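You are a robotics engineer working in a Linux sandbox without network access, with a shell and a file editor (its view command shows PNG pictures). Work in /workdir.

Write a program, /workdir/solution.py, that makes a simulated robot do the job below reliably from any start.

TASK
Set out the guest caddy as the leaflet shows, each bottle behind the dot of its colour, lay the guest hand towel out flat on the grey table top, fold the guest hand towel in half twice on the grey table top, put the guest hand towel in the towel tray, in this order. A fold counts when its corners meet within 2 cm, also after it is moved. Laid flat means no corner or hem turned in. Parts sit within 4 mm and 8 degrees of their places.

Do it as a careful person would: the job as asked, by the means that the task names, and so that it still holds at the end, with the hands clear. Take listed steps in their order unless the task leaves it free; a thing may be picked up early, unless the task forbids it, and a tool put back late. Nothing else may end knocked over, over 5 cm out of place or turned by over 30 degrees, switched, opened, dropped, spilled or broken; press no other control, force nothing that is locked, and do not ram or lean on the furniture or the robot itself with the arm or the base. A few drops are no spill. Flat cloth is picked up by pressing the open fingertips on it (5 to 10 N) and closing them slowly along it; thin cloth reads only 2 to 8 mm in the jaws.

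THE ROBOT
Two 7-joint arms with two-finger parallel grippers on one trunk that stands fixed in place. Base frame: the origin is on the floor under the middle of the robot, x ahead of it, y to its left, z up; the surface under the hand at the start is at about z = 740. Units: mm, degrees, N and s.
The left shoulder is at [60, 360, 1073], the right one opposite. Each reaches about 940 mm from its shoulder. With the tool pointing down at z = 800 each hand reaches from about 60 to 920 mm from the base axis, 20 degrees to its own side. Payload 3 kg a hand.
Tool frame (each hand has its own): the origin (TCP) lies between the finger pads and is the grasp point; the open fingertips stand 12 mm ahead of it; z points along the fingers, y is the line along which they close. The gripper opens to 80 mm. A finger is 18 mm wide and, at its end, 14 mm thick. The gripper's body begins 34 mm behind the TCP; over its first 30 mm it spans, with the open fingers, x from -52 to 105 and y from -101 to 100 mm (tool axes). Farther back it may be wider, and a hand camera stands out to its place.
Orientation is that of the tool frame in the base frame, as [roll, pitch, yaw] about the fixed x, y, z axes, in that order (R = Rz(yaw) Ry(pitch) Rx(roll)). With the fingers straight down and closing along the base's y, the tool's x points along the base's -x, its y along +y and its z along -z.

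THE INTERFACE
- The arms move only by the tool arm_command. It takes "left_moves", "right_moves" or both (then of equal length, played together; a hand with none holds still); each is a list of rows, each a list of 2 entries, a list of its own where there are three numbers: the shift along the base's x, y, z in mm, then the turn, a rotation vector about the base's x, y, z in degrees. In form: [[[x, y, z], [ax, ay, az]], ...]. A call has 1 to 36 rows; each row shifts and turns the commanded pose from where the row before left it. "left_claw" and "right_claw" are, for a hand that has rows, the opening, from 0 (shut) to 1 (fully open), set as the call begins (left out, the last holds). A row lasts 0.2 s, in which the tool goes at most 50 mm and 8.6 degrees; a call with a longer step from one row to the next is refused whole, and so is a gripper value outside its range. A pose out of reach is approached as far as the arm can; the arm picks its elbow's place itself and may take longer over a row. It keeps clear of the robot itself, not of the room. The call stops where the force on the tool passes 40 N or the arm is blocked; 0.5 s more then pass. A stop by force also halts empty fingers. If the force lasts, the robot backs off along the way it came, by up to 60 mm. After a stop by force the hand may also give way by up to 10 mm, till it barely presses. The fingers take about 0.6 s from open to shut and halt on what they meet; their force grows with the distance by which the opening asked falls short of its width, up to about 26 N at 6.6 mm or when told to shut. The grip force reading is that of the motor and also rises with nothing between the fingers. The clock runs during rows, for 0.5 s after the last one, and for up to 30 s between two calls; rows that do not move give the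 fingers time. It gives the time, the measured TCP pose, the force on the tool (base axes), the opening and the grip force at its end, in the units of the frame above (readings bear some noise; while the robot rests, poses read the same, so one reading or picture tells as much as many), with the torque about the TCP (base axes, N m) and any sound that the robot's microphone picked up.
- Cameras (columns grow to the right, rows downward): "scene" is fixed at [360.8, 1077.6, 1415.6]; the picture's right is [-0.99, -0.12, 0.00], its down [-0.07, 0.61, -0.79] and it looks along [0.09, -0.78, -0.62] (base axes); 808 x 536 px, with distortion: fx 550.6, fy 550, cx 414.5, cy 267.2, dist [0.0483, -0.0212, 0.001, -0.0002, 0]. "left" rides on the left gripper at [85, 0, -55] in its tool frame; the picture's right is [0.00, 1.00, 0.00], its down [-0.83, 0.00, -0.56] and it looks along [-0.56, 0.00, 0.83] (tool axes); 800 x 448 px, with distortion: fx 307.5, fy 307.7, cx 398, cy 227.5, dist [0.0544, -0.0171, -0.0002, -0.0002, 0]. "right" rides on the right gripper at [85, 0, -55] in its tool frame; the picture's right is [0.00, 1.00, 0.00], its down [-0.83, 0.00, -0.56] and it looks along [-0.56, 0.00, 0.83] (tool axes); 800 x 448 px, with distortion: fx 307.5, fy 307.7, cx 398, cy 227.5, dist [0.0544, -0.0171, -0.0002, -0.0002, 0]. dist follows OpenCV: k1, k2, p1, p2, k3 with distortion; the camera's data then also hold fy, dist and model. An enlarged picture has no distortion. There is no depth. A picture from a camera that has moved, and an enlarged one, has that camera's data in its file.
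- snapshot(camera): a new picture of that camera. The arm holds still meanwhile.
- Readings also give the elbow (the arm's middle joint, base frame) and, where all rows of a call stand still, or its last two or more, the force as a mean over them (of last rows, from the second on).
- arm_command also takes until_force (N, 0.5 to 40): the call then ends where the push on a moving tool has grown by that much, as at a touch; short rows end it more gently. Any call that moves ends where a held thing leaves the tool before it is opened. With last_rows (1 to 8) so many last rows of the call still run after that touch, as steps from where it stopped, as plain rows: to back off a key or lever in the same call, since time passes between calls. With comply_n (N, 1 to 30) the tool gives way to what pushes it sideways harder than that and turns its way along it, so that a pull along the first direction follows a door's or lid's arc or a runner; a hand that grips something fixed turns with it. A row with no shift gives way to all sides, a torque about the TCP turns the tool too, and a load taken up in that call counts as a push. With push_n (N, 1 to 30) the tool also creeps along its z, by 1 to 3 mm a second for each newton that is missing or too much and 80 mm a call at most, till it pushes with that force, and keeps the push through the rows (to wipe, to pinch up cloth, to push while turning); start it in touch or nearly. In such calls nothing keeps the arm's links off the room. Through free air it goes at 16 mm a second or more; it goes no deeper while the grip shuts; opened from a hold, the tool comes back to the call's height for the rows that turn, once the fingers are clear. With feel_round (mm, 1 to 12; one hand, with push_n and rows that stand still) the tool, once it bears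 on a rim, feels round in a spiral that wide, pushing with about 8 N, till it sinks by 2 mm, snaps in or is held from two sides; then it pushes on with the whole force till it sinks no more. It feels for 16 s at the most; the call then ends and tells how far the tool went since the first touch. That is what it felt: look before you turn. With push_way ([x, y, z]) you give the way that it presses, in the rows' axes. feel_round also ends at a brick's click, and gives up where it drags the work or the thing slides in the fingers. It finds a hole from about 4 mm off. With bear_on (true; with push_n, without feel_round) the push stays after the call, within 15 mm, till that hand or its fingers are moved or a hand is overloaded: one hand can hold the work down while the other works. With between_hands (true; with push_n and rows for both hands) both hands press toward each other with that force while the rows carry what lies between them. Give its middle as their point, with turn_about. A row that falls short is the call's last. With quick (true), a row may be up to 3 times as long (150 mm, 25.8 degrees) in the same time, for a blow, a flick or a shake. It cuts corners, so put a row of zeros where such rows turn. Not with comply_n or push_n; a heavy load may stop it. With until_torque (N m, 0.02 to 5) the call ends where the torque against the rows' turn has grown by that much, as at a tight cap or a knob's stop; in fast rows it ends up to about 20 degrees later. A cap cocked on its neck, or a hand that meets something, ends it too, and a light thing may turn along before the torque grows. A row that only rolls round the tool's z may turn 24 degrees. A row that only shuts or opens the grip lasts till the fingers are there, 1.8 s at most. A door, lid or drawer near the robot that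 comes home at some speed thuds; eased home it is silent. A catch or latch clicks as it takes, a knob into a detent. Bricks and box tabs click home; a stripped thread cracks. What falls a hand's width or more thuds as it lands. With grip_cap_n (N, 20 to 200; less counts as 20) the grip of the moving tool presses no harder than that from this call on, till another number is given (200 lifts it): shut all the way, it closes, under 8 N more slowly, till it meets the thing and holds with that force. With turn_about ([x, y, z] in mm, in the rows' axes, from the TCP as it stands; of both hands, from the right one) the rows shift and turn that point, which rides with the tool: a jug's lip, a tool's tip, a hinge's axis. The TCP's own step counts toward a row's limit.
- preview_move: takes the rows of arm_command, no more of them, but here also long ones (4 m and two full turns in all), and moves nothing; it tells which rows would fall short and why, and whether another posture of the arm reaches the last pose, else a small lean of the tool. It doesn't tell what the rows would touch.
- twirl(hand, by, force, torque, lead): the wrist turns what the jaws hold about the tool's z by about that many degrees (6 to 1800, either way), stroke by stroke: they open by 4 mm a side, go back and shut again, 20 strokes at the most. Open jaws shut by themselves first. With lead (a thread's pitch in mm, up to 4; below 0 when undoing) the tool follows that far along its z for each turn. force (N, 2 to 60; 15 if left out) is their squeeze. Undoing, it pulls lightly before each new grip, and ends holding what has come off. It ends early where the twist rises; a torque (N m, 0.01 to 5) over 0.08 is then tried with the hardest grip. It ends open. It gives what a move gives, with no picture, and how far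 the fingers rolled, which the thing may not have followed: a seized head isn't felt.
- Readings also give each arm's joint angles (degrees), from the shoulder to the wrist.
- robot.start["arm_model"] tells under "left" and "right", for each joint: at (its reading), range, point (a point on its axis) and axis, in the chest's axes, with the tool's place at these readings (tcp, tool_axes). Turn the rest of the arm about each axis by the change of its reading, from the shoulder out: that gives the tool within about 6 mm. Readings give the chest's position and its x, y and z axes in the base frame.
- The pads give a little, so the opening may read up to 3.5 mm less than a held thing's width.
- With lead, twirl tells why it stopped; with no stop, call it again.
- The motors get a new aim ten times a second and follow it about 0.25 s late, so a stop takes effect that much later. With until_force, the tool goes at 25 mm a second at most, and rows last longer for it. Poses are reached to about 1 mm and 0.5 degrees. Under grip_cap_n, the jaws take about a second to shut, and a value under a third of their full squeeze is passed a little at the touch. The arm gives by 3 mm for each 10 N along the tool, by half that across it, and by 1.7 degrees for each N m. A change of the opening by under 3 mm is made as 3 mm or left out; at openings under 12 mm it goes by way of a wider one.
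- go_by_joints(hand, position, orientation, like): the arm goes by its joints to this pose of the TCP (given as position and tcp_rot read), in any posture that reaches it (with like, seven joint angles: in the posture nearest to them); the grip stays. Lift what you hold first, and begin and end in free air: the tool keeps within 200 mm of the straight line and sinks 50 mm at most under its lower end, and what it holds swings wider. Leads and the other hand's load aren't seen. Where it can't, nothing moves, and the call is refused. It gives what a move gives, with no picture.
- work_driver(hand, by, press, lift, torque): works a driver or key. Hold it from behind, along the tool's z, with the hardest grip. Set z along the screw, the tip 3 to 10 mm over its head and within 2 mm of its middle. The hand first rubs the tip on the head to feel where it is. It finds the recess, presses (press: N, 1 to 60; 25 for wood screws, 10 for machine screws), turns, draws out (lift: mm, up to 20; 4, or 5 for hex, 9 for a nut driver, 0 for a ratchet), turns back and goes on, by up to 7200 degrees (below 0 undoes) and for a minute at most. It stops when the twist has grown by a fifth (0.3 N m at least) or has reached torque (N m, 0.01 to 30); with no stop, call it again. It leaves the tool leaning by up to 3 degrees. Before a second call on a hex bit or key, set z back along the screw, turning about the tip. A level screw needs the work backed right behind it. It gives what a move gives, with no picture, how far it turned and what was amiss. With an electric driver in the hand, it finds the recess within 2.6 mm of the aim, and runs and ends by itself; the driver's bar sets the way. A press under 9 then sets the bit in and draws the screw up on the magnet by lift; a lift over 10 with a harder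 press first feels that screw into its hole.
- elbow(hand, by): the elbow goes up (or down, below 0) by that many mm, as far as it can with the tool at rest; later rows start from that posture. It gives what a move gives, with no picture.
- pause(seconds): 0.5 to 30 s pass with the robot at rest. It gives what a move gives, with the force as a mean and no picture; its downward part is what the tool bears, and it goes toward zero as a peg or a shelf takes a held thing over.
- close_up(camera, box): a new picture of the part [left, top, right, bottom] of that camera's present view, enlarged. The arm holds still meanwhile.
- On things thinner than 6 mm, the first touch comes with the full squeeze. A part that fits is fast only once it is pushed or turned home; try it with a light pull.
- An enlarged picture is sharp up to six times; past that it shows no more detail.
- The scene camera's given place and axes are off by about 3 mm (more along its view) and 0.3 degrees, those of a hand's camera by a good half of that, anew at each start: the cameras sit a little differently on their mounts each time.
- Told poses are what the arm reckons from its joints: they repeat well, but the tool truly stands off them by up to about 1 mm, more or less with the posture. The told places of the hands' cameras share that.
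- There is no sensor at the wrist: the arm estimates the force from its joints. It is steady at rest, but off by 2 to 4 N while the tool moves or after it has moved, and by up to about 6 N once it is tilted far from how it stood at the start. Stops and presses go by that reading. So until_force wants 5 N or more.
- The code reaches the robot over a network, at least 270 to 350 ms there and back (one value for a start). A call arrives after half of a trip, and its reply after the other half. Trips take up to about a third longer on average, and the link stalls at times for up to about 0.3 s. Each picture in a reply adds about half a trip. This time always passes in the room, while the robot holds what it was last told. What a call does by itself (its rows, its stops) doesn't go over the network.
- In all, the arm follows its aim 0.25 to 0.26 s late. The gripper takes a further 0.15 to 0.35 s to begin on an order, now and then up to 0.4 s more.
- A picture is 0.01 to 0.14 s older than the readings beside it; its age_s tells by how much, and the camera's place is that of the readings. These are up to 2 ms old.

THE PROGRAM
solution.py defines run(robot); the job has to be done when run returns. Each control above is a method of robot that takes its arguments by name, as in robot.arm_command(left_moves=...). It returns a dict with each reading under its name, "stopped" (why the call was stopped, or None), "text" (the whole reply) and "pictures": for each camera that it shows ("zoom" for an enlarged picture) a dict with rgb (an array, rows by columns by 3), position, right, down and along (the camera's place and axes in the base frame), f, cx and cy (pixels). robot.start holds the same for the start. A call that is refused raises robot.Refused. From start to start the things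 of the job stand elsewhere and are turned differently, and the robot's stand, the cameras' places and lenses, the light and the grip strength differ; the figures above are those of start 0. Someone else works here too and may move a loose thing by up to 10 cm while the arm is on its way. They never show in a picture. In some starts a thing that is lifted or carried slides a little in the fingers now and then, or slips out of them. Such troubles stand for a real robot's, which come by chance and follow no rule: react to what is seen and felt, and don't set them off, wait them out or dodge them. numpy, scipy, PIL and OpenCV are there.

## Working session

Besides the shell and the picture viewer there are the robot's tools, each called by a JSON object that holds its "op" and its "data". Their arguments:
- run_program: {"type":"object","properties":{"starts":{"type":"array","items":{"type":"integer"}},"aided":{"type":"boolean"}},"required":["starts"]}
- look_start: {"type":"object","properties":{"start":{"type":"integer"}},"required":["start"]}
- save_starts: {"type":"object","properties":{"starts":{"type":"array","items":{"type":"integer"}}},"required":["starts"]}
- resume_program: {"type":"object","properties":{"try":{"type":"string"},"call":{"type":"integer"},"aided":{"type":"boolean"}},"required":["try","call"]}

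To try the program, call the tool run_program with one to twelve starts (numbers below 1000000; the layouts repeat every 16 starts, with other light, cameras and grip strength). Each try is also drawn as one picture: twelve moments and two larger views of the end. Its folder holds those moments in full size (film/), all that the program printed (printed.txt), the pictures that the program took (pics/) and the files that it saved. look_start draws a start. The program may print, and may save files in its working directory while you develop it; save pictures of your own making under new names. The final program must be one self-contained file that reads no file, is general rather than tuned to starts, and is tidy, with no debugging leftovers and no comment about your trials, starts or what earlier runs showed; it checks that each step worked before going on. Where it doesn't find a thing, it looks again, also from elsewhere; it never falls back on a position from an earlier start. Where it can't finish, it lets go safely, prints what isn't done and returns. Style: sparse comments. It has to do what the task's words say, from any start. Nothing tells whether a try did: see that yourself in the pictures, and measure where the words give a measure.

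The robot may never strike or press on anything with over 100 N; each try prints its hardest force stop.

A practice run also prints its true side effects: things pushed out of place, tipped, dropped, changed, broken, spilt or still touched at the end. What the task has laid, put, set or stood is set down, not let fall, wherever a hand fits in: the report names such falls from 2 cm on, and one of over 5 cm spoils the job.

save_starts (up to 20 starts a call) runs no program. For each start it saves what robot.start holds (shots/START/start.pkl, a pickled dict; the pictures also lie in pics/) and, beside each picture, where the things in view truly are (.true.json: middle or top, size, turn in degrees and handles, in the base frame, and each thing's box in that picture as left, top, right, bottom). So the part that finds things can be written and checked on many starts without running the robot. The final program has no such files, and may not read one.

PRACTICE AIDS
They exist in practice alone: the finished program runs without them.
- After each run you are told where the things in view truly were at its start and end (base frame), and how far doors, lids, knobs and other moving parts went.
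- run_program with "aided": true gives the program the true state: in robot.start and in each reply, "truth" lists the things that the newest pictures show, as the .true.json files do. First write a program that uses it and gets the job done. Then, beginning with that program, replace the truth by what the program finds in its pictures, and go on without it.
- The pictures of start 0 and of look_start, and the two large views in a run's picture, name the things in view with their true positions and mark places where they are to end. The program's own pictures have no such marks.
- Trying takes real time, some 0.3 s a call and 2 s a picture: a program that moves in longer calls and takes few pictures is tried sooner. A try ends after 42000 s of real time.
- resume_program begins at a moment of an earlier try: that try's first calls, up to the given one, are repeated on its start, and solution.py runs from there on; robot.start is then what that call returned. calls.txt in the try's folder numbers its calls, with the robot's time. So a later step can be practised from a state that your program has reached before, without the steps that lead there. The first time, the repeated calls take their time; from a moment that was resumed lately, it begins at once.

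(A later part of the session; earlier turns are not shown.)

```bash
cd /workdir; cat src/d_bench.py src/f_outline.py; cat dev/mk.sh dev/dbg.py dev/c3.py dev/w0.py dev/w2.py
```

```text
# ---------------------------------------------------------------- the table

PARKED = {hand: vec(330, 680 * SIDE[hand], 1080, 10 * SIDE[hand], 0, 0) for hand in HANDS}
UPRIGHT_ARM = [-50, -10, 0, 135, 0, 55, -40]


def yaws(limit, step):
    return [turn(z=angle) for angle in range(-limit, limit + 1, step)]


class Bench:
    """What is known of the table and of the things on it."""

    def __init__(self, robot):
        self.arms = Arms(robot)
        self.eyes = Eyes(self.arms)
        self.parts = make_parts()
        self.caddy = self.leaflet = self.tray = self.edge = None
        self.rest = []
        self.cloth = np.zeros((0, 2))

    def headroom(self):
        """The height at which an empty hand passes over all parts."""
        return max([TABLE + 92] + [part.block(part.frame).top for part in self.parts if part.frame is not None]) + 60

    def park(self, hand):
        if norm((self.arms.pose(hand) - PARKED[hand])[:3]) > 30:
            if self.arms.travel(hand, PARKED[hand], 980, gap=80) and abs(self.arms.now[hand + "_joint angles"][2]) > 18:
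                self.arms.by_joints(hand, PARKED[hand], like=UPRIGHT_ARM)

    def look_at(self, xy, distance=450, hand=None):
        hand = hand or HANDS[int(xy[1] < 60)]
        poses = [looking(vec(xy, TABLE), distance, yaw, slant)
                 for slant in (4, 16, 30, -8, -20) for yaw in (0, azimuth(hand, xy))]
        self.park(OTHER[hand])
        self.arms.travel(hand, min(poses, key=lambda pose: strain(hand, pose)), 980, gap=80)
        return self.eyes.look(hand)

    def bodies(self, but=None):
        return [body for part in self.parts if part is not but and part.frame is not None for body in part.bodies()]

    def spot_caddy(self, view, hidden=()):
        view, best = view.without(self.bodies() + list(hidden)), (0, 0, None)
        if self.caddy is not None:
            frame, score = fit(CADDY, self.caddy, [view], on_table(7, 2.5))
            best = score, 1, frame
        if best[0] < 0.5:
            spots = lattice((250, 850), (-900, 300), step=8)
            found = search(CADDY, [view], spots, TABLE, yaws(40, 5), on_table(10, 4), least=0.15)
            best = max([best] + found, key=lambda f: f[0])
        if best[0] < 0.42:
            return False
        for part in self.parts:
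            if part.home:
                part.frame = best[2] @ np.linalg.inv(self.caddy) @ part.frame
        self.caddy = best[2]
        return True

    def spot_leaflet(self, views):
        spots = self.caddy[:2, 3] + lattice((80, 260), (-240, 240), step=7)
        found = search(LEAFLET, views, spots, TABLE, yaws(16, 2), on_table(10, 2), least=0.15)
        if found and found[0][0] > 0.3:
            self.leaflet = found[0][2]

    def spot_edge(self, view):
        y = view.eye[1]
        found = search(TABLE_EDGE, [view], lattice((120, self.caddy[0, 3] - 70), (y, y), step=4), TABLE, [np.eye(3)],
                       [slide((1, 0, 0), 6), pivot((0, 0, 1), 2)], least=0.4, tries=1)
        if found and found[0][0] > 0.4:
            self.edge = found[0][2][0, 3]
        return self.edge is not None

    def spot_tray(self, views):
        if self.tray is not None:
            frame, score = fit(TRAY, self.tray, views, on_table(7, 3))
            if score > 0.3 and sum(TRAY.matches(view, frame) for view in views) > 0.5:
                self.tray = frame
                return True
        found = search(TRAY, views, lattice((250, 850), (-150, 900), step=14), TABLE, yaws(90, 10), on_table(14, 6), 0.5)
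        if found and found[0][0] > 0.22:
            self.tray = found[0][2]
            return True
        return False

    def spot_cloth(self, view):
        mask = cv2.morphologyEx(np.uint8(view.mask("purple")) & view.open, cv2.MORPH_OPEN, np.ones((15, 15)))
        points = view.onto(np.argwhere(mask[::4, ::4])[:, ::-1] * 4, TABLE + 12) if mask.any() else np.zeros((0, 2))
        self.cloth = np.unique((points / 20).round(), axis=0) * 20

    def get_bearings(self):
        views = itertools.chain(self.eyes.first.values(), (self.look_at(vec(520, y)) for y in (-300, -600, 0, 300)))
        if not any(self.spot_caddy(view) for view in views):
            raise GiveUp("the caddy isn't found")
        views = (self.look_at(self.caddy[:2, 3] - (back, -150)) for back in (220, 320, 420))
        if not any(self.spot_edge(view) for view in itertools.chain(self.eyes.first.values(), views)):
            raise GiveUp("the table's edge isn't found")
        views = [*self.eyes.first.values(), self.look_at(self.caddy[:2, 3] - (100, 0))]
        self.spot_caddy(views[-1])
        self.spot_leaflet(views)
        self.spot_tray([self.eyes.first["left"], self.eyes.look("left")])
        return views[-1]

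    def fixtures(self):
        """Blocks for the things that are to stay where they are."""
        yaw = heading(self.caddy[:, 0])
        blocks = [Block(carry(self.caddy, (x, y, 0)), TABLE + top, half, yaw) for x, y, top, half in (
            (0, 0, CADDY_FLOOR, (67, 125)), (32, 0, CADDY_PLATE, (35, 125)), (*DISH_SEAT, 14, (30, 47)))]
        front = self.caddy @ upright((95, 0), 0) if self.leaflet is None else self.leaflet
        blocks += [Block(carry(front, (97 + 12 * k, 0, 0)), TABLE + min(265, 24 * (k + 1) / LEAFLET_LEAN),
                         (97 - 12 * k, 340 if self.leaflet is None else 210), heading(front[:, 0])) for k in range(6)]
        if self.tray is not None:
            blocks.append(Block(self.tray[:3, 3], TABLE + 35, (131, 96), heading(self.tray[:, 0]), 14))
        return blocks + self.rest

    def blocks(self, but=None):
        return self.fixtures() + [p.block(p.frame) for p in self.parts if p is not but and p.frame is not None]




# ---------------------------------------------------------------- the towel's outline

WIDTH, LENGTH, LAYER = 297.0, 411.0, 6.0
Corner = namedtuple("Corner", "at inward angle doubt step")


def line_through(points):
    """The middle, direction and scatter of points along a line."""
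    middle = points.mean(0)
    _, spread, axis = np.linalg.svd(points - middle, full_matrices=False)
    return middle, axis[0] * np.sign(axis[0] @ (points[-1] - points[0]) + 1e-9), spread[1] / math.sqrt(len(points))


def crossing(a, u, b, v):
    return a + u * ((b - a) @ left_of(v)) / (u @ left_of(v) + 1e-9)


class Outline:
    """The rim of the towel on the table, anticlockwise in steps of 2 mm, where it lies so many layers deep."""

    def __init__(self, view, layers=1):
        self.points, self.seen, self.area, self.corners = np.zeros((0, 2)), np.zeros(0, bool), 0.0, []
        mask = cv2.morphologyEx(np.uint8(view.mask("purple")) & view.open, cv2.MORPH_CLOSE, np.ones((3, 3)))
        bulk = cv2.morphologyEx(mask, cv2.MORPH_OPEN, np.ones((15, 15)))
        _, pieces = cv2.connectedComponents(mask)
        spots = view.onto(np.argwhere(bulk[::4, ::4])[:, ::-1] * 4, TABLE) if bulk[::4, ::4].any() else np.zeros((0, 2))
        near = pieces[::4, ::4][bulk[::4, ::4] > 0][(np.abs(spots - (560, 50)) < (440, 700)).all(1)]
        if len(near) < 40:
            return
        large = cv2.resize(np.float32(pieces == np.bincount(near).argmax()), None, fx=3, fy=3)
        rims = cv2.findContours(np.uint8(large > 0.5), cv2.RETR_EXTERNAL, cv2.CHAIN_APPROX_NONE)[0]
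        pixels = (max(rims, key=len)[:, 0] - 1) / 3
        high, low = view.onto(pixels, TABLE + LAYER * layers), view.onto(pixels, TABLE + 1)
        sense = np.sign(cv2.contourArea(np.float32(high), True))
        inward = sense * left_of(np.roll(high, -12, 0) - np.roll(high, 12, 0))
        points = np.where(((view.eye[:2] - high) * inward).sum(1, keepdims=True) < 0, low, high)[::int(sense)]
        points = np.mean([np.roll(points, k, 0) for k in range(-3, 4)], 0)
        run = np.cumsum(norm(points - np.roll(points, 1, 0), axis=1))
        at = np.arange(0, run[-1], 2.0)
        self.points = np.column_stack([np.interp(at, run, c) for c in points.T])
        seen = cv2.erode(view.open, np.ones((7, 7)))[view.index(pixels)][::int(sense)]
        self.seen = np.interp(at, run, seen) > 0.99
        self.area = cv2.contourArea(np.float32(self.points)) / (WIDTH * LENGTH)
        self.find_corners()

    def find_corners(self):
        """A corner of the towel is square and sharp, between straight hems; a fold seldom is all that."""
        points = self.points
        before, after = unit(points - np.roll(points, 10, 0)), unit(np.roll(points, -10, 0) - points)
        bend = np.degrees(np.arctan2((left_of(before) * after).sum(1), (before * after).sum(1)))
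        for i in np.flatnonzero((bend > 45) & (bend >= np.max([np.roll(bend, k) for k in range(-10, 11)], 0))):
            arms = [points.take(i + np.arange(*span), 0, mode="wrap") for span in ((-17, -2), (3, 18))]
            if self.seen.take(i + np.arange(-9, 10), mode="wrap").all():
                (a, u, first), (b, v, second) = map(line_through, arms)
                angle, tip = 180 - wrap(heading(v) - heading(u), 90), crossing(a, u, b, v)
                blunt = norm(points.take(i + np.arange(-4, 5), 0, mode="wrap") - tip, axis=1).min()
                doubt = abs(angle - 88) / 15 + blunt / 3 + (first + second) / 1.5
                self.corners.append(Corner(tip if blunt < 6 else points[i], unit(v - u), angle, doubt, i))

    def plain_spot(self, step):
        middle, along, _ = line_through(self.points.take(step + np.arange(-12, 13), 0, mode="wrap"))
        return Corner(middle, left_of(along), 180.0, 3.5, step % len(self.points))

    def hems(self):
        """(doubt, first end, second end) for stretches of the rim that may be a short hem, likeliest first."""
        pairs, found = list(itertools.permutations(self.corners, 2)), []
        for corner in self.corners:
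            pairs += [(corner, self.plain_spot(corner.step + 140)), (self.plain_spot(corner.step - 140), corner)]
        for a, b in pairs:
            chord, rim = norm(a.at - b.at), 2 * ((b.step - a.step) % len(self.points))
            if 190 < chord < 420:
                misfit = min(abs(rim - WIDTH), abs(rim - LENGTH) + 30) / 20 + (rim - chord) / 40
                found.append((a.doubt + b.doubt + misfit, a, b))
        return sorted(found, key=lambda hem: hem[0])

    @property
    def middle(self):
        return (self.points.min(0) + self.points.max(0)) / 2

    def inside(self, xy):
        return cv2.pointPolygonTest(np.float32(self.points), tuple(xy), True)

    def square_corner(self, xy, yaw, within):
        """Where the outermost layers near xy end, for a corner that points toward yaw; None if it isn't in view."""
        near = np.flatnonzero(norm(self.points - xy, axis=1) < within)
        if not len(near):
            return None
        tip = near[np.argmax(self.points[near] @ way(yaw))]
        steps = tip + np.arange(-14, 15)
        rim, normals = self.points.take(steps, 0, mode="wrap"), way(yaw + vec(-45, 45))
        corner = (rim @ normals.T).max(0) @ normals
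        good = self.seen.take(steps[7:-7], mode="wrap").all() and norm(corner - self.points[tip]) < 19
        return corner if good else None

    def quad(self):
        """The corners at the far right, far left, near left and near right; None if it has no four."""
        yaws = wrap(cv2.minAreaRect(np.float32(self.points))[2], 0, 90) + vec(-45, 45, 135, 225)
        corners = [self.square_corner(self.middle, yaw, LENGTH) for yaw in yaws]
        return None if any(corner is None for corner in corners) else np.array(corners)

    def is_rectangle(self, depth, width, slack):
        quad = self.quad()
        if quad is None:
            return False
        lengths = norm(quad - np.roll(quad, 1, 0), axis=1)
        filled = self.area * WIDTH * LENGTH / cv2.contourArea(np.float32(quad))
        return np.abs(lengths - [depth, width] * 2).max() < slack and abs(filled - 1) < 0.07


def top_corner(view, near, normals, layers):
    """The corner of the uppermost layer: going outward along either normal, it ends at the first dark line."""
    steps, ends = np.arange(-70.0, 36.0), vec(-25, -25)
    for k in (0, 1, 0, 1):
        beside = ends[1 - k] - np.arange(7, 24, 2)
        spots = near + steps[:, None, None] * normals[k] + beside[:, None] * normals[1 - k]
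        pixels = np.float32(view.pixels(at_height(spots, TABLE + LAYER * layers)))
        profile = np.log(cv2.remap(np.float32(view.image[..., 0]), pixels, None, cv2.INTER_LINEAR).clip(0.02))
        dark = np.flatnonzero(np.median(profile[:-4] - profile[4:], 1) > 0.14)
        if not len(dark):
            return None
        ends[k] = steps[dark[0] + 3]
    return near + ends @ normals
#!/bin/bash
cd /workdir; fs=""; for f in "$@"; do fs="$fs dev/$f.py"; done; cat src/*.py dev/dbg.py dev/c3.py $fs > solution.py; python -m py_compile solution.py && wc -l solution.py
import time
np.set_printoptions(suppress=True,precision=1,linewidth=200)
def log(*a):
    with open('log.txt','a') as f: f.write(' '.join(map(str,a))+'\n')
class Spy:
    def __init__(s,r): s._r=r; s.start=r.start; s.Refused=r.Refused; s.truth={}; s.n=0; s.t=0; s.note(r.start)
    def note(s,r):
        for t in r.get('truth') or []:
            if 'centre' in t or t['name']=='grey table top': s.truth[t['name']]=t
        s.seen=[t['name'] for t in r.get('truth') or []]
    def __getattr__(s,n):
        f=getattr(s._r,n)
        def g(**k):
            try: r=f(**k)
            except s.Refused as e:
                log('  REFUSED',n,e); raise
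            s.n+=1; s.t=r.get('t',s.t)
            if 'pictures' in r and r['pictures']:
                s.note(r)
                if r.get('truth'):
                    import json; json.dump(r['truth'],open(f'truth_{s.n:03d}.json','w'))
            if n=='preview_move':
                if 'every row is' not in r['text']: log('  PREVIEW',s.n,r['text'][:260])
            elif r.get('stopped'): log('  STOP',s.n,s.t,r['stopped'][:160])
            for a in r:
                if 'out of reach' in a: log('  SHORT',s.n,s.t,a,r[a])
            return r
        return g

def guarded(f):
    def run(robot):
        global SPY
        SPY=Spy(robot)
        try: f(SPY)
        except Exception:
            import traceback; log('CRASH',traceback.format_exc()[-900:])
    return run
NAMES={'green bottle':'guest shampoo bottle','yellow bottle':'guest conditioner bottle','pink bottle':'guest lotion bottle','beaker':'guest beaker','toothbrush':'guest toothbrush','soap dish':'guest soap dish','soap':'guest soap'}
SPY=None
def short(a):
    if isinstance(a,Part): return a.name
    if isinstance(a,Plan): return f'Plan({a.cost:.0f} {a.hand} {a.pick.round()} {a.place.round()})'
    if isinstance(a,np.ndarray) and a.shape==(4,4): return f'F{a[:3,3]}{Rotation.from_matrix(a[:3,:3]).as_euler("xyz",degrees=True)}'
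    if isinstance(a,(View,Shape)): return '.'
    if isinstance(a,(list,tuple)): return '['+' '.join(map(short,a[:4]))+']'
    if isinstance(a,(float,np.floating)): return f'{a:.2f}'
    return str(a)
def tr(n):
    t=SPY.truth.get(NAMES.get(n,n)); return t and f"T{t['centre'][:2]} z{t['foot_top_z'][0]} tilt{t['tilt']} yaw{t['yaw']}"+('' if NAMES.get(n,n) in SPY.seen else '?')
LAST=[]
_fit=fit
def fit(*a,**k):
    r=_fit(*a,**k); LAST.append(round(r[1],2)); return r
def trace(cls,name,extra=lambda s,*a:'',args=True):
    f=getattr(cls,name)
    def g(s,*a,**k):
        n=len(LAST); t0=time.process_time(); r=f(s,*a,**k); dt=time.process_time()-t0
        log(SPY.n,SPY.t,name,*(short(x) for x in a if args or isinstance(x,Part)),'->',short(r),LAST[n:][:5] or '',extra(s,*a),f'cpu{dt:.0f}' if dt>2 else ''); return r
    setattr(cls,name,g)
def err(s,p,*a):
    t=SPY.truth.get(NAMES[p.name]); return 'None '+str(tr(p.name)) if p.frame is None or not t else f'err{p.middle()-t["centre"]}'
def trace_caddy():
    trace(Caddy,'detect',err); trace(Caddy,'recover',err); trace(Caddy,'carrying_height',args=False); trace(Caddy,'see_brush_in_hole',lambda s,*a:tr('toothbrush')); trace(Caddy,'plan'); trace(Caddy,'pick',lambda s,p,pl:f'gap {s.arms.gap(pl.hand)} {tr(p.name)}',False)
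    trace(Caddy,'gauge',lambda s,p,h,held,v:f'from {short(held)} gap {s.arms.gap(h)} {tr(p.name)}',False); trace(Caddy,'gauge_brush',args=False); trace(Caddy,'lower',args=False)
    trace(Caddy,'is_home',lambda s,p,v:f'{tr(p.name)} seat{s.seat(p)[:2,3]} caddy{s.bench.caddy[:2,3]} {tr("guest caddy")}'); trace(Caddy,'set_down',args=False); trace(Caddy,'set_out')
    trace(Bench,'get_bearings',lambda s:f'{short(s.caddy)} {short(s.leaflet)} {short(s.tray)} {s.edge}')
    f=Caddy.refit
    def refit(s,p,v,**k):
        r=f(s,p,v,**k)
        if not r or v.eye[2]<1100: log(SPY.n,'  refit',p.name,r,LAST[-1],err(s,p))
        return r
    Caddy.refit=refit
    f2=Bench.spot_caddy
    def sc(s,*a):
        n=len(LAST); r=f2(s,*a); t=SPY.truth.get('guest caddy')
        if len(LAST)>n+1 or LAST[-1]<.6: log(SPY.n,'  spot_caddy',r,LAST[n:],t and s.caddy is not None and s.caddy[:2,3]-t['centre'][:2])
        return r
    Bench.spot_caddy=sc
import random
rnd=random.SystemRandom()
def tw():
    t=SPY.truth.get('guest hand towel'); return np.array(t['own_corners'],float)
def twlog(tag):
    t=SPY.truth.get('guest hand towel'); log(SPY.n,SPY.t,tag,np.int32(t['own_corners']).tolist(),t['lies_open'],t['top_z'])
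def jaw(A,h): return [np.int32(carry(np.linalg.inv(A.frame(h)),x).round()).tolist() for x in tw() if norm(x-A.frame(h)[:3,3])<55 and x[2]>765]
def who(c,C):
    d=norm(C[:,:2]-c.at,axis=1); return int(d.argmin()) if d.min()<14 else '-'
def trace_towel():
    trace(Towel,'choose_site',lambda s:f'{s.near} {s.far} {s.sideways} edge {s.bench.edge:.0f}')
    trace(Towel,'pinch',lambda s,p,g:f'{[s.arms.gap(h) for h in p]} {[np.int32(p[h].round()).tolist() for h in p]}',False)
    trace(Towel,'pleat',lambda s,p:f'{[s.arms.gap(h) for h in p]} {[np.int32(s.arms.pose(h).round()).tolist() for h in p]}',False)
    for n in ('put_down','drag','shake_out','fold','stow'): trace(Towel,n,args=False)
    trace(Towel,'draw_taut')
    f=Towel.sight
    def sight(s,c,o,l,w):
        r=f(s,c,o,l,w); C=tw()
        if w!=70: log(SPY.n,' sight',r and [f'{(r[h]-c[h]).round()}' for h in r],'jaw',[jaw(s.arms,h) for h in HANDS],[s.arms.gap(h) for h in HANDS],np.int32(C[:,:2]).tolist() if w==25 else '',r and w==25 and [r[h].round().tolist() for h in r])
        return r
    Towel.sight=sight
    g=Towel.spread
    def spread(s,o):
        log('   hems',' '.join(f'{who(a,tw())}{who(b,tw())}:{d:.1f}' for d,a,b in o.hems()[:4])); return g(s,o)
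    Towel.spread=spread
def sides(o):
    q=o.quad(); return q is not None and norm(q-np.roll(q,1,0),axis=1).round()
def loose(b):
    b.rest=[Block(t['centre'],t['foot_top_z'][1],vec(t['size'][:2])/2,t['yaw']) for n,t in SPY.truth.items() if n in NAMES.values() and 'brush' not in n or n=='toothbrush rest']
def flat(T,rounds=6):
    for k in range(rounds+1):
        o=T.look(); twlog(f'look a{o.area:.2f} {sides(o)}')
        if o.is_rectangle(*SHAPES[0]): return o
        if k<rounds: T.spread(o)
def inward_of(p):
    s=left_of(way(p[3])); return s*np.sign(s@p[4:])
def heights(A,h,inw):
    F=A.frame(h); g=A.gap(h); t=carry(F,[(0,g/2+3,12),(0,-g/2-3,12)]); t=t[np.argsort(-t[:,:2]@inw)]; return (t[:,2]-740).round(1).tolist()
MODE=['sym',0,0]; NOTE={}
def squeeze(s,poses,pinch):
    A=s.arms; mode,more,force=MODE[0],MODE[1],MODE[2] or 6; inw={h:inward_of(p) for h,p in poses.items()}
    A.hold(poses,4,push_n=force); NOTE.update({h:heights(A,h,inw[h]) for h in poses})
    row=lambda h,d,r:[[*(d*inw[h]),0],[r*inw[h][1],-r*inw[h][0],0]]
    if mode=='sym': A.command({h:[row(h,0,more/5)]*5+[STILL] for h in poses},0,push_n=force,grip_cap_n=20); return
    g=pinch.gap; last=4*pinch.layers
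    for to,share in ((g*.72,.2),(g*.46,.35),(0,.45)):
        d=(g-max(to,last))/2*(mode=='pin'); g=to
        A.command({h:[row(h,d/2,more*share/2)]*2+[STILL]*(1 if to else 3) for h in poses},to,push_n=force,grip_cap_n=20)
Towel.squeeze=squeeze
def inspect(s,targets,onward,layers):
    al=facing(targets)
    for h in HANDS if layers==2 else [max(HANDS,key=lambda h:targets[h][0])]:
        s.bench.park(OTHER[h]); yaw=easy_yaw(h,targets[h],heading(al[h]-onward))
        s.arms.travel(h,eased({h:looking(vec(targets[h],750),270,yaw,24)})[h],900,gap=80); s.eyes.look(h); log(SPY.n,'INSPECT',h,layers,targets[h],onward)
    return True
Towel.corners_meet=inspect
V1={'A':(34,50,4,'sym',0,6),'B':(38,50,6,'sym',0,6),'C':(34,50,4,'sym',6,6),'D':(36,46,5,'pin',6,8)}
V2={'A':(46,62,5,'sym',0,6),'C':(46,58,7,'sym',8,8),'D':(46,58,7,'pin',9,8)}
V4={'A':(52,72,10,'sym',0,6),'B':(52,64,14,'sym',8,9),'C':(52,64,13,'step',12,9),'D':(52,64,13,'pin',12,9),'E':(66,78,11,'pin',14,9)}
def use(base,v):
    MODE[:]=v[3:]; return base._replace(depth=v[0],gap=v[1],roll=v[2])
@guarded
def run(robot):
    global SINGLE,DOUBLE,PACKET
    trace_towel()
    b=Bench(robot); b.get_bearings(); loose(b); T=Towel(b); T.choose_site(); A=b.arms
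    T.wipe=rnd.choice([0,30]); k1=rnd.choice('CD'); SINGLE=use(SINGLE,V1[k1]); log('wipe',T.wipe,k1)
    o=flat(T,5)
    if not o: return
    for k in range(3):
        T.misses=0; ok=T.first_fold(o.quad()); o=T.look(2 if ok else 1)
        if ok or not o.is_rectangle(*SHAPES[0]): break
    twlog('fold1'); C=tw()[:,:2]; log('ERR1',C[2]-C[1],C[3]-C[0],sides(o))
    if not ok or o.quad() is None: return
    k2=rnd.choice('ACD'); DOUBLE=use(DOUBLE,V2[k2])
    for k in range(3):
        T.misses=0; ok=T.second_fold(o.quad()); o=T.look(4 if ok else 2)
        if ok or not o.is_rectangle(*SHAPES[1]): break
    twlog('fold2'); C=tw()[:,:2]; log('ERR2',k2,NOTE,(C-C[0]).tolist(),sides(o))
    if not ok or o.quad() is None: return
    for key in rnd.sample('BCDE',4)+['A']:
        if not o.is_rectangle(207,153,35): return
        P=use(PACKET,V4[key]); q=o.quad(); poses=T.packet_grip(q,P); (h,p),=poses.items(); inw=left_of(unit(q[1]-q[0])); C0=tw()
        if not T.hover(poses) or not T.pinch(poses,P): log('PACK',key,'miss'); o=T.look(4); continue
        g=A.gap(h); p=A.pose(h); T.carry({h:moved(p,12*inw,35)},{h:moved(p,45*inw,95)}); T.eyes.look(h); z=tw()[:,2]-740; g2=A.gap(h)
        T.carry({h:moved(p,12*inw,35)},{h:moved(p,0*inw,5)}); T.release([h],60); o=T.look(4); C=tw()[:,:2]
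        log(SPY.n,'PACK',key,NOTE[h],g,g2,'z',z,'after',np.int32(C-C[0]).tolist(),'moved',(C-C0[:,:2]).mean(0),sides(o))
```

```bash
cd /workdir; cat dev/fake.py dev/faketowel.py dev/tr.py dev/tv.py dev/lt.sh; cat src/b_sight.py
```

```text
# kinematic stand-in: catches Python errors and shows the plans
import sys,copy; sys.path.insert(0,'/workdir/dev')
from data import *
for f in sorted(glob.glob('/workdir/src/*.py')): exec(compile(open(f).read(),f,'exec'))
np.set_printoptions(suppress=True,precision=0,linewidth=200)
from layouts import things
NAMES={'green bottle':'guest shampoo bottle','yellow bottle':'guest conditioner bottle','pink bottle':'guest lotion bottle','beaker':'guest beaker','toothbrush':'guest toothbrush','soap dish':'guest soap dish','soap':'guest soap'}
def truthframe(t):
    if 'brush' in t['name'] and t['tilt']>45:
        e=vec(way(t['yaw']-90),0); return rigid(lying(t['yaw']-90),vec(t['centre'][:2],757)-84*e)
    return upright(t['centre'],t['foot_top_z'][0],t['yaw']+90)
class Fake:
    class Refused(Exception): pass
    def __init__(s,n):
        s.start=shot(n)[0]; s.now={k:v for k,v in s.start.items() if k!='pictures'}; s.T={}; s.t=0; s.F={}; s.held={}
        for k in range(n%16,48,16): s.T.update(things(k))
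    def frame(s,h): return rigid(Rotation.from_euler('xyz',s.now[h+'_tcp_rot'],degrees=True).as_matrix(),s.now[h+'_position'])
    def arm_command(s,**k):
        s.now=dict(s.now,stopped=None)
        for h in HANDS:
            if h+'_moves' not in k: continue
            F=s.frame(h); assert 0<len(k[h+'_moves'])<=36; s.t+=1+.2*len(k[h+'_moves'])
            if h+'_claw' in k:
                assert 0<=k[h+'_claw']<=1; s.now[h+'_finger_gap']=80*k[h+'_claw']; s.held.pop(h,None)
                if k[h+'_claw']==0:
                    s.now[h+'_finger_gap']=4
                    for p in s.parts:
                        if p.name in s.F and p.block(s.F[p.name]).distance(F[None,:3,3])<22 and p is s.cur: s.held[h]=p,np.linalg.inv(F)@s.F[p.name]; s.now[h+'_finger_gap']=p.width
            for d,r in k[h+'_moves']:
                assert norm(d)<=50 and norm(r)<=8.6,(d,r); F=rigid(turn(*r)@F[:3,:3],F[:3,3]+d)
            s.now[h+'_position']=F[:3,3].tolist(); s.now[h+'_tcp_rot']=Rotation.from_matrix(F[:3,:3]).as_euler('xyz',degrees=True).tolist()
            if h in s.held:
                G=F@s.held[h][1]; G[2,3]=max(G[2,3],745.7 if G[2,2]<.7 else 740); s.F[s.held[h][0].name]=G
        return s.now
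    def go_by_joints(s,**k): return s.now
    def preview_move(s,**k): return {'text':'every row is in reach'}
    def snapshot(s,camera):
        p=dict(s.start['pictures'][camera]); F0=rigid(Rotation.from_euler('xyz',s.start[camera+'_tcp_rot'],degrees=True).as_matrix(),s.start[camera+'_position']); M=s.frame(camera)@np.linalg.inv(F0)
        p['position']=carry(M,p['position'])
        for a in('right','down','along'): p[a]=M[:3,:3]@p[a]
        return {'pictures':{camera:p}}
if __name__=='__main__':
  _fit,_search=fit,search
  for n in map(int,sys.argv[1:]):
    fit,search=_fit,_search
    R=Fake(n); b=Bench(R); R.parts=b.parts; T=R.T; R.F={p.name:truthframe(T[NAMES[p.name]]) for p in b.parts if NAMES[p.name] in T}
    for h in 'right','left': b.spot_cloth(b.eyes.first[h]); cl=b.cloth if h=='right' else np.vstack([cl,b.cloth])
    b.cloth=cl; b.spot_cloth=lambda v:0
    def fit(shape,F,views,fr,about=None):
        for p in b.parts:
            if p.shape is shape: return R.F[p.name],.8
        return F,.8
    def search(shape,views,spots,z,rots,fr,least=0,tries=0):
        if shape is CADDY: return [(.8,1,upright(T['guest caddy']['centre']))]
        if shape is LEAFLET: t=T.get('caddy leaflet'); return [(.8,1,upright(vec(t['centre'][:2])-96.5*way(t['yaw']+90),740,t['yaw']+90))] if t else []
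        if shape is TABLE_EDGE: return [(.8,1,upright((T['grey table top']['top'][0]-350,0)))]
        if shape is TRAY: t=T['towel tray']; return [(.8,1,upright(t['centre'],740,t['yaw']+90))]
        return [(.8,1,R.F[p.name]) for p in b.parts if p.shape is shape and p.name in R.F]
    Shape.matches=lambda *a:1
    c=Caddy(b); f=c.plan; [setattr(p,'seat',vec(36.5,y,8)) for p,y in zip(b.parts,(98,54,10))]
    def plan(p):
        R.cur=p; t0=time.time(); pl,d=f(p)
        if not pl or pl.cost>55 or not d or pl.hand=='left': print('  ',p.name,d,pl and (round(pl.cost),pl.hand,pl.pick,pl.place),round(time.time()-t0))
        return pl,d
    import time; c.plan=plan; print(n); print('  =>',c.set_out(b.get_bearings()),round(R.t))
# smoke test of a towel experiment: python dev/faketowel.py exp.py layouts...
exec(open('/workdir/dev/sites.py').read())
exp=sys.argv[1]
for f in('dbg.py','c3.py'): exec(open('/workdir/dev/'+f).read())
def log(*a):
    if a[0]=='CRASH' or a[0]=='BAD' or VERB: print(*a)
VERB='-v' in sys.argv
for e in exp.split(','): exec(compile(open('/workdir/dev/'+e).read(),e,'exec'))
_Bench=Bench; _follow=Arms.follow
def follow(s,paths,*a,**k):
    for h,ps in paths.items():
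        ps=[s.pose(h)]+list(ps)
        for a0,b0 in zip(ps,ps[1:]):
            bad=[p for p in np.linspace(a0,b0,5)[1:] if strain(h,p)==math.inf or crowding(p,50,B.blocks())==math.inf and p[2]>775]
            if bad: log('BAD',[f.name for f in traceback.extract_stack()[-6:-1] if f.name!='g'][-3:],h,bad[0],round(stretch(h,bad[0])),round(bad[0][3]-azimuth(h,bad[0])+45*SIDE[h])); break
    return _follow(s,paths,*a,**k)
import traceback; Arms.follow=follow
def after(name,fn,before=False):
    f=getattr(Towel,name)
    def g(s,*a,**k):
        if before: fn(s,*a)
        r=f(s,*a,**k)
        if not before: fn(s,*a)
        return r
    setattr(Towel,name,g)
def setp(p): R.poly=np.array(p,float)
after('lay',lambda s,*a:setp(level_quad(s.near,411)))
def pulled(s,st,p):
    if p.layers==1: setp(level_quad(s.far-(207,0),207))
after('take_hem',pulled)
def half(s,st,p,*a):
    if p.layers==2: d=s.sideways; q=level_quad(s.far-(207,0),207); q[q[:,1]*d<s.far[1]*d,1]=s.far[1]; setp(q)
after('fold',half)
def snapshot(s,camera,f=Fake.snapshot):
    r=f(s,camera); p=r['pictures'][camera]; v=View(p); im=np.full((448,800,3),150,np.uint8)
    pts=np.vstack([np.linspace(a,b,30) for a,b in zip(s.poly,np.roll(s.poly,-1,0))]); cv2.fillPoly(im,[np.int32(v.pixels(at_height(pts,746)).clip(-3000,3000))],(125,90,150))
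    p['rgb']=np.uint8(im*B.eyes.tint[camera]); c=at_height(np.resize(s.poly,(4,2)),743).tolist()
    SPY.truth['guest hand towel']=dict(own_corners=c,lies_open=1,top_z=750); return r
Fake.snapshot=snapshot
for n in [int(a) for a in sys.argv[2:] if a.isdigit()]:
    Bench=_Bench; R,B=bench(n); R.parts=[]; t=R.T['guest hand towel']; C=np.array(t['own_corners'],float)[:,:2]; a=heading(C[3]-t['centre'][:2]); R.poly=C[3]+np.array([(0,0),(-165,150),(-285,20),(-270,-30),(-190,-50),(-218,-120),(-150,-125),(-60,-50)])@turn(z=a)[:2,:2].T
    def Bench(robot): B.arms.robot=robot; B.get_bearings=lambda:None; return B
    print('layout',n); run(R); print('  t',round(R.t))
import sys,time
exec(open('/workdir/dev/tv.py').read().split("if __na"+"me__")[0])
np.set_printoptions(suppress=True,precision=1)
for s in sys.argv[2].split(','):
    for v in views(f'/workdir/runs/{sys.argv[1]}_start{s}'):
        t=v.T.get('towel tray')
        if t and v.eye[2]>1080:
            F=upright(t['centre'],TABLE,t['yaw']+90); seen=TRAY.edges(v,F)[3]
            f,sc=fit(TRAY,F@upright((3,-3),0,1),[v],on_table(7,3)); t0=time.time()
            fo=search(TRAY,[v],lattice((250,850),(-150,900),step=14),TABLE,yaws(90,10),on_table(14,6),0.5)
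            e=lambda f:vec(f[:2,3]-F[:2,3],wrap(heading(f[:,0])-heading(F[:,0]),0,180))
            print(v.name,f'seen {seen:.2f} fit',e(f),f'{sc:.2f} m{TRAY.matches(v,f):.2f} | search',(e(fo[0][2]),round(fo[0][0],2),round(fo[0][1],2)) if fo else None,f'{time.time()-t0:.1f}s')
import sys
exec(open('/workdir/dev/t10.py').read().split("if __na"+"me__")[0])
# usage: tv.py run start[,start] [size] : outline + truth overlay of each towel view
def views(d):
    s=int(d.split('start')[1]); pics={h:loadpic(f'{d}/pics/000_{h}.png') for h in HANDS}
    st=dict(pictures=pics)
    for h in HANDS:
        p=pics[h]; cam=np.column_stack([p[k] for k in('right','down','along')]); loc=np.array([[0,1,0],[-.829,0,-.559],[-.559,0,.829]]).T
        R=cam@loc.T; st[h+'_tcp_rot']=Rotation.from_matrix(R).as_euler('xyz',degrees=True); st[h+'_position']=vec(p['position'])-R@CAMERA_AT; st[h+'_finger_gap']=80
    E=Eyes(Arms(R0(shot(s)[0] if s in SHOTS else st)))
    ts=sorted(glob.glob(d+'/truth_*.json')); fs=sorted(f for f in glob.glob(d+'/pics/*.png') if '/000_' not in f)
    for i,f in enumerate(fs):
        p=loadpic(f); h='left' if 'left' in f else 'right'; v=View(p,E.tint[h],E.shift[h]); v.pic=p; v.C=None; v.name=f'{s}:{os.path.basename(f)[:5]}'; v.hand=h
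        if len(ts)==len(fs):
            T={t['name']:t for t in json.load(open(ts[i])) if 'centre' in t}; v.name=f'{s}:{ts[i][-8:-5]}{h[0]}'; v.T=T
            if 'guest hand towel' in T: v.C=np.array(T['guest hand towel']['own_corners'],float)
        v.tool=v.camera@np.linalg.inv(np.linalg.inv(E.arms.frame(h))@E.first[h].camera)
        for fg in np.split(fingers(80),2): v.hide(carry(v.tool,fg))
        yield v
if __name__=='__main__':
    ims=[]; size=int(sys.argv[3]) if len(sys.argv)>3 else 300
    for s in sys.argv[2].split(','):
        for v in list(views(f'/workdir/runs/{sys.argv[1]}_start{s}'))[2:]:
            o=Outline(v)
            if o.area and v.eye[2]>1080: ims.append(show(v,o,v.C,size))
    sheet(ims,1800//size)
#!/bin/bash
# lt.sh RUN STARTS... : condensed towel logs
r=$1; shift
for s in "$@"; do echo "== $s"; sed 's/\.0\b//g; s/  */ /g; s/, /,/g; s/; the commanded.*//; s/-> None//; s/Pinch(layers=1,//; s/\],\[/|/g; s/\[\[/[/g; s/\]\]/]/g; s/stopped in row//; s/out of reach,approached as far as the arm can//' runs/${r}_start$s/log.txt | grep -v "${X:-^zzz}" | cut -c1-${W:-170}; done
# ---------------------------------------------------------------- pictures

# Hue, its tolerance and least saturation, in the plane (log R/G, log B/G) with the table at 0.
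COLOURS = {"pink": (15, 20, 0.22), "purple": (62, 22, 0.22), "teal": (180, 20, 0.2), "green": (-137, 20, 0.25),
           "yellow": (-83, 12, 0.45), "wood": (-61, 14, 0.33), "cream": (-72, 36, 0.06)}
OPPONENT = np.float32([[0.33, 0.34, 0.33], [1, -1, 0], [0, 0.8, -0.8]])
EDGE_HALF = 0.03


class View:
    """A picture, balanced so that the table is grey with brightness 1, and its camera."""

    def __init__(self, picture, tint=np.float32(1), shift=(0, 0, 0)):
        self.camera = rigid(np.column_stack([picture[k] for k in ("right", "down", "along")]), picture["position"])
        self.camera[:3, 3] = carry(self.camera, shift)
        self.focal, self.centre = vec(picture["f"], picture.get("fy", picture["f"])), vec(picture["cx"], picture["cy"])
        self.dist = vec(picture.get("dist", np.zeros(5)))
        rgb = (picture["rgb"].astype(np.float32) + 3) / tint
        soft = cv2.GaussianBlur(rgb, (0, 0), 1.0)
        red, blue = np.log(soft[..., 0] / soft[..., 1]), np.log(soft[..., 2] / soft[..., 1])
        self.hue, self.saturation = np.degrees(np.arctan2(blue, red)), np.hypot(red, blue)
        plain = soft[:290, :, 1][self.saturation[:290] < 0.05]
        level = np.median(plain) if plain.size > 2000 else 170.0
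        self.bright = soft[..., 1] / level
        self.image = cv2.GaussianBlur(rgb / level, (0, 0), 0.7) @ OPPONENT.T
        self.open = np.ones(self.hue.shape, np.uint8)
        self.open[:2] = self.open[-2:] = self.open[:, :2] = self.open[:, -2:] = 0
        self.masks, self.slopes = {}, None

    @property
    def eye(self):
        return self.camera[:3, 3]

    def pixels(self, points):
        local = (points - self.eye) @ self.camera[:3, :3]
        flat = local[..., :2] / np.maximum(local[..., 2:], 1)
        r2 = np.minimum((flat ** 2).sum(-1, keepdims=True), 3)
        bent = flat * (1 + r2 * (self.dist[0] + r2 * self.dist[1]) + 2 * flat @ self.dist[[3, 2], None])
        return (bent + r2 * self.dist[[3, 2]]) * self.focal + self.centre

    def onto(self, pixels, z):
        """Where the rays through these pixels meet the height z."""
        lens = np.array([[self.focal[0], 0, self.centre[0]], [0, self.focal[1], self.centre[1]], [0, 0, 1]])
        flat = cv2.undistortPoints(np.asarray(pixels, float).reshape(-1, 1, 2), lens, self.dist)
        rays = at_height(flat.reshape(-1, 2), 1) @ self.camera[:3, :3].T
        return self.eye[:2] + rays[:, :2] * (z - self.eye[2]) / np.minimum(rays[:, 2:], -0.02)

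    def index(self, pixels):
        rows, columns = self.open.shape
        return (np.clip(pixels[..., 1] + 0.5, 0, rows - 1).astype(int),
                np.clip(pixels[..., 0] + 0.5, 0, columns - 1).astype(int))

    def hide(self, points):
        """Takes what lies behind this convex body out of the view."""
        points = points[(points - self.eye) @ self.camera[:3, 2] > 15]
        if len(points) > 2:
            cv2.fillConvexPoly(self.open, cv2.convexHull(np.int32(self.pixels(points).clip(-4000, 4000))), 0)

    def without(self, bodies):
        view = copy.copy(self)
        view.open = self.open.copy()
        for body in bodies:
            view.hide(body)
        return view

    def mask(self, colour):
        if colour not in self.masks:
            if colour == "table":
                found = (self.saturation < 0.07) & (self.bright > 0.45) & (self.bright < 1.3)
            elif colour == "white":
                found = (self.saturation < 0.2) & (self.bright > 1.13)
            elif colour == "pale":
                ground = cv2.medianBlur(np.uint8(self.bright.clip(0, 1.7) * 150), 151) / 150
                found = (self.bright > 1.04 * ground) & (self.saturation < 0.13)
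            elif colour == "ridge":
                size = int(9 * self.focal[0] / max(self.eye[2] - 825, 100)) | 1
                kernel = cv2.getStructuringElement(cv2.MORPH_ELLIPSE, (size + 2, size + 2))
                found = (cv2.morphologyEx(self.bright, cv2.MORPH_TOPHAT, kernel) > 0.04) & (self.saturation < 0.2)
            else:
                hue, tolerance, least = COLOURS[colour]
                found = (np.abs(wrap(self.hue - hue)) < tolerance) & (self.saturation > least)
                if colour == "cream":
                    found &= (self.saturation < 0.3) & (self.bright > 1)
            self.masks[colour] = found
        return self.masks[colour]

    def shows(self, colour, points):
        where = self.index(self.pixels(points))
        return self.mask(colour)[where] & (self.open[where] > 0)

    def edginess(self, pixels, normals):
        """From 0 to 1, how strong an edge lies across each normal."""
        if self.slopes is None:
            dx, dy = (cv2.Sobel(self.image, cv2.CV_32F, i, 1 - i, scale=1 / 8) for i in (1, 0))
            xx, xy, yy = (cv2.blur((a * b).sum(-1), (3, 3)) for a, b in ((dx, dx), (dx, dy), (dy, dy)))
            self.slopes = np.dstack([xx + yy, xx - yy, 2 * xy])
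        where = self.index(pixels)
        total, even, odd = np.moveaxis(self.slopes[where], -1, 0)
        agree = (even * (normals[:, 0] ** 2 - normals[:, 1] ** 2) + odd * 2 * normals.prod(1)) / (total + 1e-9)
        strength = np.sqrt(total)
        return np.where(self.open[where], strength / (strength + EDGE_HALF) * np.maximum(agree, 0) ** 2, 0.15)

    def edge_near(self, pixels, normals, span):
        """Offset along each normal of the best edge within the span, and its strength."""
        steps = np.arange(-span - 1.5, span + 1.6, 0.5)
        grid = (pixels[:, None] + steps[:, None] * normals[:, None]).astype(np.float32)
        along = left_of(normals)[:, None].astype(np.float32)
        profile = sum(cv2.remap(self.image, grid + k * along, None, cv2.INTER_LINEAR, borderMode=cv2.BORDER_REPLICATE)
                      for k in (-1, 0, 1)) / 3
        slope, steps = norm(profile[:, 4:] - profile[:, :-4], axis=2) / 2, steps[2:-2]
        before, here, after = slope[:, :-2], slope[:, 1:-1], slope[:, 2:]
        merit = here * ((here >= before) & (here >= after)) * (1 - 0.5 * (steps[1:-1] / span) ** 2)
        pick = np.arange(len(pixels)), merit.argmax(1)
        fine = (after - before)[pick] / np.maximum((2 * here - before - after)[pick], 1e-6) / 4
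        return steps[1:-1][pick[1]] + fine.clip(-0.25, 0.25), merit[pick] / (merit[pick] + EDGE_HALF)


# ---------------------------------------------------------------- fitting shapes to pictures

def ring(radius, z, half=(0, 0), middle=(0, 0), count=32):
    """A closed level loop: a circle, or a rectangle with corners of that radius."""
    spokes = way((np.arange(count + 1) + 0.5) * 360 / count)
    return at_height(vec(middle) + np.sign(spokes) * half + radius * spokes, z)


def spaced(view, frame, line, spacing=4.0):
    """Evenly spaced points of a line of the shape, with their pixels and normals in the picture."""
    line = np.vstack([np.linspace(a, b, 2 + int(norm(b - a) // 20))[:-1] for a, b in zip(line, line[1:])] + [line[-1:]])
    run = vec(0, np.cumsum(norm(np.diff(view.pixels(carry(frame, line)).clip(-100, 900), axis=0), axis=1)))
    count = int(np.clip(run[-1] / spacing, 2, 120))
    at = (np.arange(count) + 0.5) * run[-1] / count
    points, back, forth = (np.column_stack([np.interp(at + d, run, c) for c in line.T]) for d in (0, -0.7, 0.7))
    pixels, back, forth = (view.pixels(carry(frame, p)) for p in (points, back, forth))
    return points, pixels, left_of(unit(forth - back))


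class Shape:
    """How a thing looks: convex bodies give its outline, lines on its top are always seen, bands round
    its z axis from their side. Probes are (colour, points that have it, points that don't); it may have
    others for when it has fallen over."""

    def __init__(self, bodies=(), lines=(), bands=(), probes=(), fallen=None):
        self.bodies, self.lines, self.bands, self.probes, self.fallen = bodies, lines, bands, probes, fallen or probes

    def probes_for(self, rotation):
        return self.probes if stands(rotation) else self.fallen

    def edges(self, view, frame):
        eye = carry(np.linalg.inv(frame), view.eye)
        found = [spaced(view, frame, line) for line in self.lines]
        for band in self.bands:
            points, pixels, normals = spaced(view, frame, band)
            facing = (unit(points[:, :2]) * unit(eye - points)[:, :2]).sum(1) > 0.12
            found.append((points[facing], pixels[facing], normals[facing]))
        shadows = [np.float32(view.pixels(carry(frame, body))) for body in self.bodies]
        hulls = [cv2.convexHull(shadow, returnPoints=False).ravel() for shadow in shadows]
        for i, (body, hull) in enumerate(zip(self.bodies, hulls)):
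            points, pixels, normals = spaced(view, frame, body[np.append(hull, hull[0])])
            others = [shadows[k][hulls[k]] for k in range(len(hulls)) if k != i]
            outer = np.array([all(cv2.pointPolygonTest(o, tuple(p), True) < -0.1 for o in others) for p in pixels])
            found.append((points[outer], pixels[outer], normals[outer]))
        points, pixels, normals = map(np.vstack, zip(*found))
        seen = view.open[view.index(pixels)] > 0
        return carry(frame, points[seen]), pixels[seen], normals[seen], seen.mean()

    def likeness(self, view, rotation, origins):
        """From 0 to 1, how well the colours agree for the shape at each origin."""
        total, probes = 0, self.probes_for(rotation)
        for colour, inside, outside in probes:
            have, lack = (view.shows(colour, origins[:, None] + p @ rotation.T).mean(1) for p in (inside, outside))
            total = total + have - lack
        return total / len(probes)

    def matches(self, view, frame):
        return float(self.likeness(view, frame[:3, :3], frame[None, :3, 3])[0])


def slide(direction, span):
    return vec(direction, 0, 0, 0), span


def pivot(axis, span):
    return vec(0, 0, 0, axis), span


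def on_table(span, angle=0.0):
    return [slide((1, 0, 0), span), slide((0, 1, 0), span)] + [pivot((0, 0, 1), angle)] * bool(angle)


def fit(shape, frame, views, freedoms, about=None):
    """Moves the frame within its freedoms till the shape's edges lie on those of the pictures.
    Gives the frame and a score from 0 to 1."""
    twists, spans = np.array([f[0] for f in freedoms]), vec([f[1] for f in freedoms])
    about = frame[:3, 3].copy() if about is None else about

    def motion(amounts):
        twist = amounts @ twists
        rotation = turn(*twist[3:])
        return rigid(rotation, about + twist[:3] - rotation @ about)

    score, total = 0.0, np.zeros(len(spans))
    for coarse, span in ((1, 0), (4, 0), (0, 3.0), (0, 2.0), (0, 1.5), (0, 1.5)):
        nudges = [motion(total + 0.1 * e) @ np.linalg.inv(motion(total)) for e in np.eye(len(spans))]
        sights = []
        for view in views:
            points, pixels, normals, _ = shape.edges(view, motion(total) @ frame)
            if len(points) >= 10:
                drift = np.stack([view.pixels(carry(nudge, points)) - pixels for nudge in nudges]) * 10
                sights.append((view, pixels, normals, drift))
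        if not sights:
            return frame, 0.0
        across = np.vstack([(drift * normals).sum(-1).T for _, _, normals, drift in sights])
        if coarse:
            counts = np.maximum(spans / coarse * np.sqrt((across ** 2).mean(0)) / 1.1, 0.6)
            counts = (counts * min(1, (6000 / np.prod(2 * counts + 1)) ** (1 / len(spans)))).round()
            steps = [np.arange(-n, n + 1) * s / coarse / max(n, 1) for n, s in zip(counts, spans)]
            grid = np.stack(np.meshgrid(*steps), -1).reshape(-1, len(spans))
            some = slice(None, None, len(across) // 150 + 1)
            merit = np.hstack([view.edginess(pixels[some] + np.tensordot(grid, drift[:, some], 1), normals[some])
                               for view, pixels, normals, drift in sights]).mean(1)
            total += grid[np.argmax(merit - 0.01 * ((grid / spans) ** 2).sum(1))]
            continue
        offset, strength = np.hstack([view.edge_near(pixels, normals, span) for view, pixels, normals, _ in sights])
        change = np.zeros(len(spans))
        for _ in range(4):
            weight = strength / (1 + ((offset - across @ change) / (0.3 * span)) ** 2)
            stiffness = across.T @ (across * weight[:, None]) + np.diag(1 / spans ** 2)
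            change = np.linalg.solve(stiffness, across.T @ (offset * weight) - total / spans ** 2)
        total += change
        score = np.mean(strength * (np.abs(offset - across @ change) < 1.0))
    return motion(total) @ frame, float(score)


def search(shape, views, spots, z, rotations, freedoms, least=0.3, tries=3):
    """Looks for a shape at these spots of the table; gives (edge score, colour score, frame), best first."""
    origins, guesses = at_height(spots, z), []
    for rotation in rotations:
        colour, inside, _ = shape.probes_for(rotation)[0]
        seeds = origins[:, None] + inside[::len(inside) // 5] @ rotation.T
        near = origins[sum(view.shows(colour, seeds).sum(1) for view in views) > 1]
        likeness = sum(shape.likeness(view, rotation, near) for view in views)
        guesses += [(likeness[i], near[i], rotation) for i in np.argsort(-likeness)[:150] if likeness[i] > least]
    found, tried = [], []
    for _, origin, rotation in sorted(guesses, key=lambda guess: -guess[0]):
        if len(tried) < tries and all(norm(origin - other) > 14 for other in tried):
            tried.append(origin)
            frame, score = fit(shape, rigid(rotation, origin), views, freedoms)
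            found.append((score, sum(shape.matches(view, frame) for view in views), frame))
    return sorted(found, key=lambda f: -f[0] - 0.5 * f[1])


def box(x, y, z):
    return lattice(x, y, z, step=1000)


def sides(*corners):
    return [np.array(pair, float) for pair in zip(corners, corners[1:])]


PADS = Shape(lines=[np.array(line) * (1, side, 1) for side in (1, -1) for line in (
    [(9, 41.5, 9.55), (9, 48, 9.55)], [(9, 49.6, 8), (9, 49.6, -4)], [(7, 48.7, -5.35), (-7, 48.7, -5.35)],
    [(-9, 48, -5.2), (-9, 41.5, -5.2)], [(-9, 40.35, -4), (-9, 40.35, 0)])])
PADS_BIAS = vec(-0.15, -0.6, 0.5)


def table_tint(picture):
    """The colour that the grey table has in this camera."""
    pixels = lattice((8, 790), (8, 296), step=5).astype(int)
    x = View(picture).onto(pixels, TABLE)[:, 0]
    pixels = pixels[np.abs(x - 510) <= max(110, np.percentile(np.abs(x - 510), 15))]
    rgb = cv2.blur(picture["rgb"], (5, 5))[pixels[:, 1], pixels[:, 0]] + 3.0
    chroma, mode = np.log(rgb[:, ::2] / rgb[:, 1:2]), np.zeros(2)
    for width in (0.16, 0.1, 0.06, 0.04, 0.03, 0.03):
        away = norm(chroma - mode, axis=1)
        mode = np.median(chroma[away <= max(width, np.percentile(away, 3))], 0)
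    return np.float32(np.exp([mode[0], 0, mode[1]]))


def looking(target, distance, yaw, slant):
    """A pose from which the hand's camera sees the target, well clear of the fingers."""
    pose = vec(0, 0, 0, yaw, (slant - 24) * way(yaw))
    pose[:3] = target - axes(pose) @ (CAMERA_AT + distance * turn(y=-24)[:, 2])
    return pose


class Eyes:
    """The hand cameras; the place of each is set right by the sight of its own finger pads."""

    def __init__(self, arms):
        self.arms, self.tint, self.shift, self.first = arms, {}, {}, {}
        for hand in HANDS:
            picture, tool = arms.robot.start["pictures"][hand], arms.frame(hand)
            self.tint[hand] = table_tint(picture)
            view = View(picture, self.tint[hand])
            seen, score = fit(PADS, tool, [view], [slide(*f) for f in zip(view.camera[:3, :3].T, (7, 7, 12))])
            self.shift[hand] = ((tool - seen)[:3, 3] @ view.camera[:3, :3] + PADS_BIAS) * (score > 0.45)
            self.first[hand] = self.view(hand, picture)

    def view(self, hand, picture):
        view = View(picture, self.tint[hand], self.shift[hand])
        for each in HANDS:
            for finger in np.split(fingers(self.arms.gap(each)), 2):
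                view.hide(carry(self.arms.frame(each), finger))
        view.hide(carry(self.arms.frame(OTHER[hand]), PALM))
        return view

    def look(self, hand):
        return self.view(hand, self.arms.robot.snapshot(camera=hand)["pictures"][hand])
```

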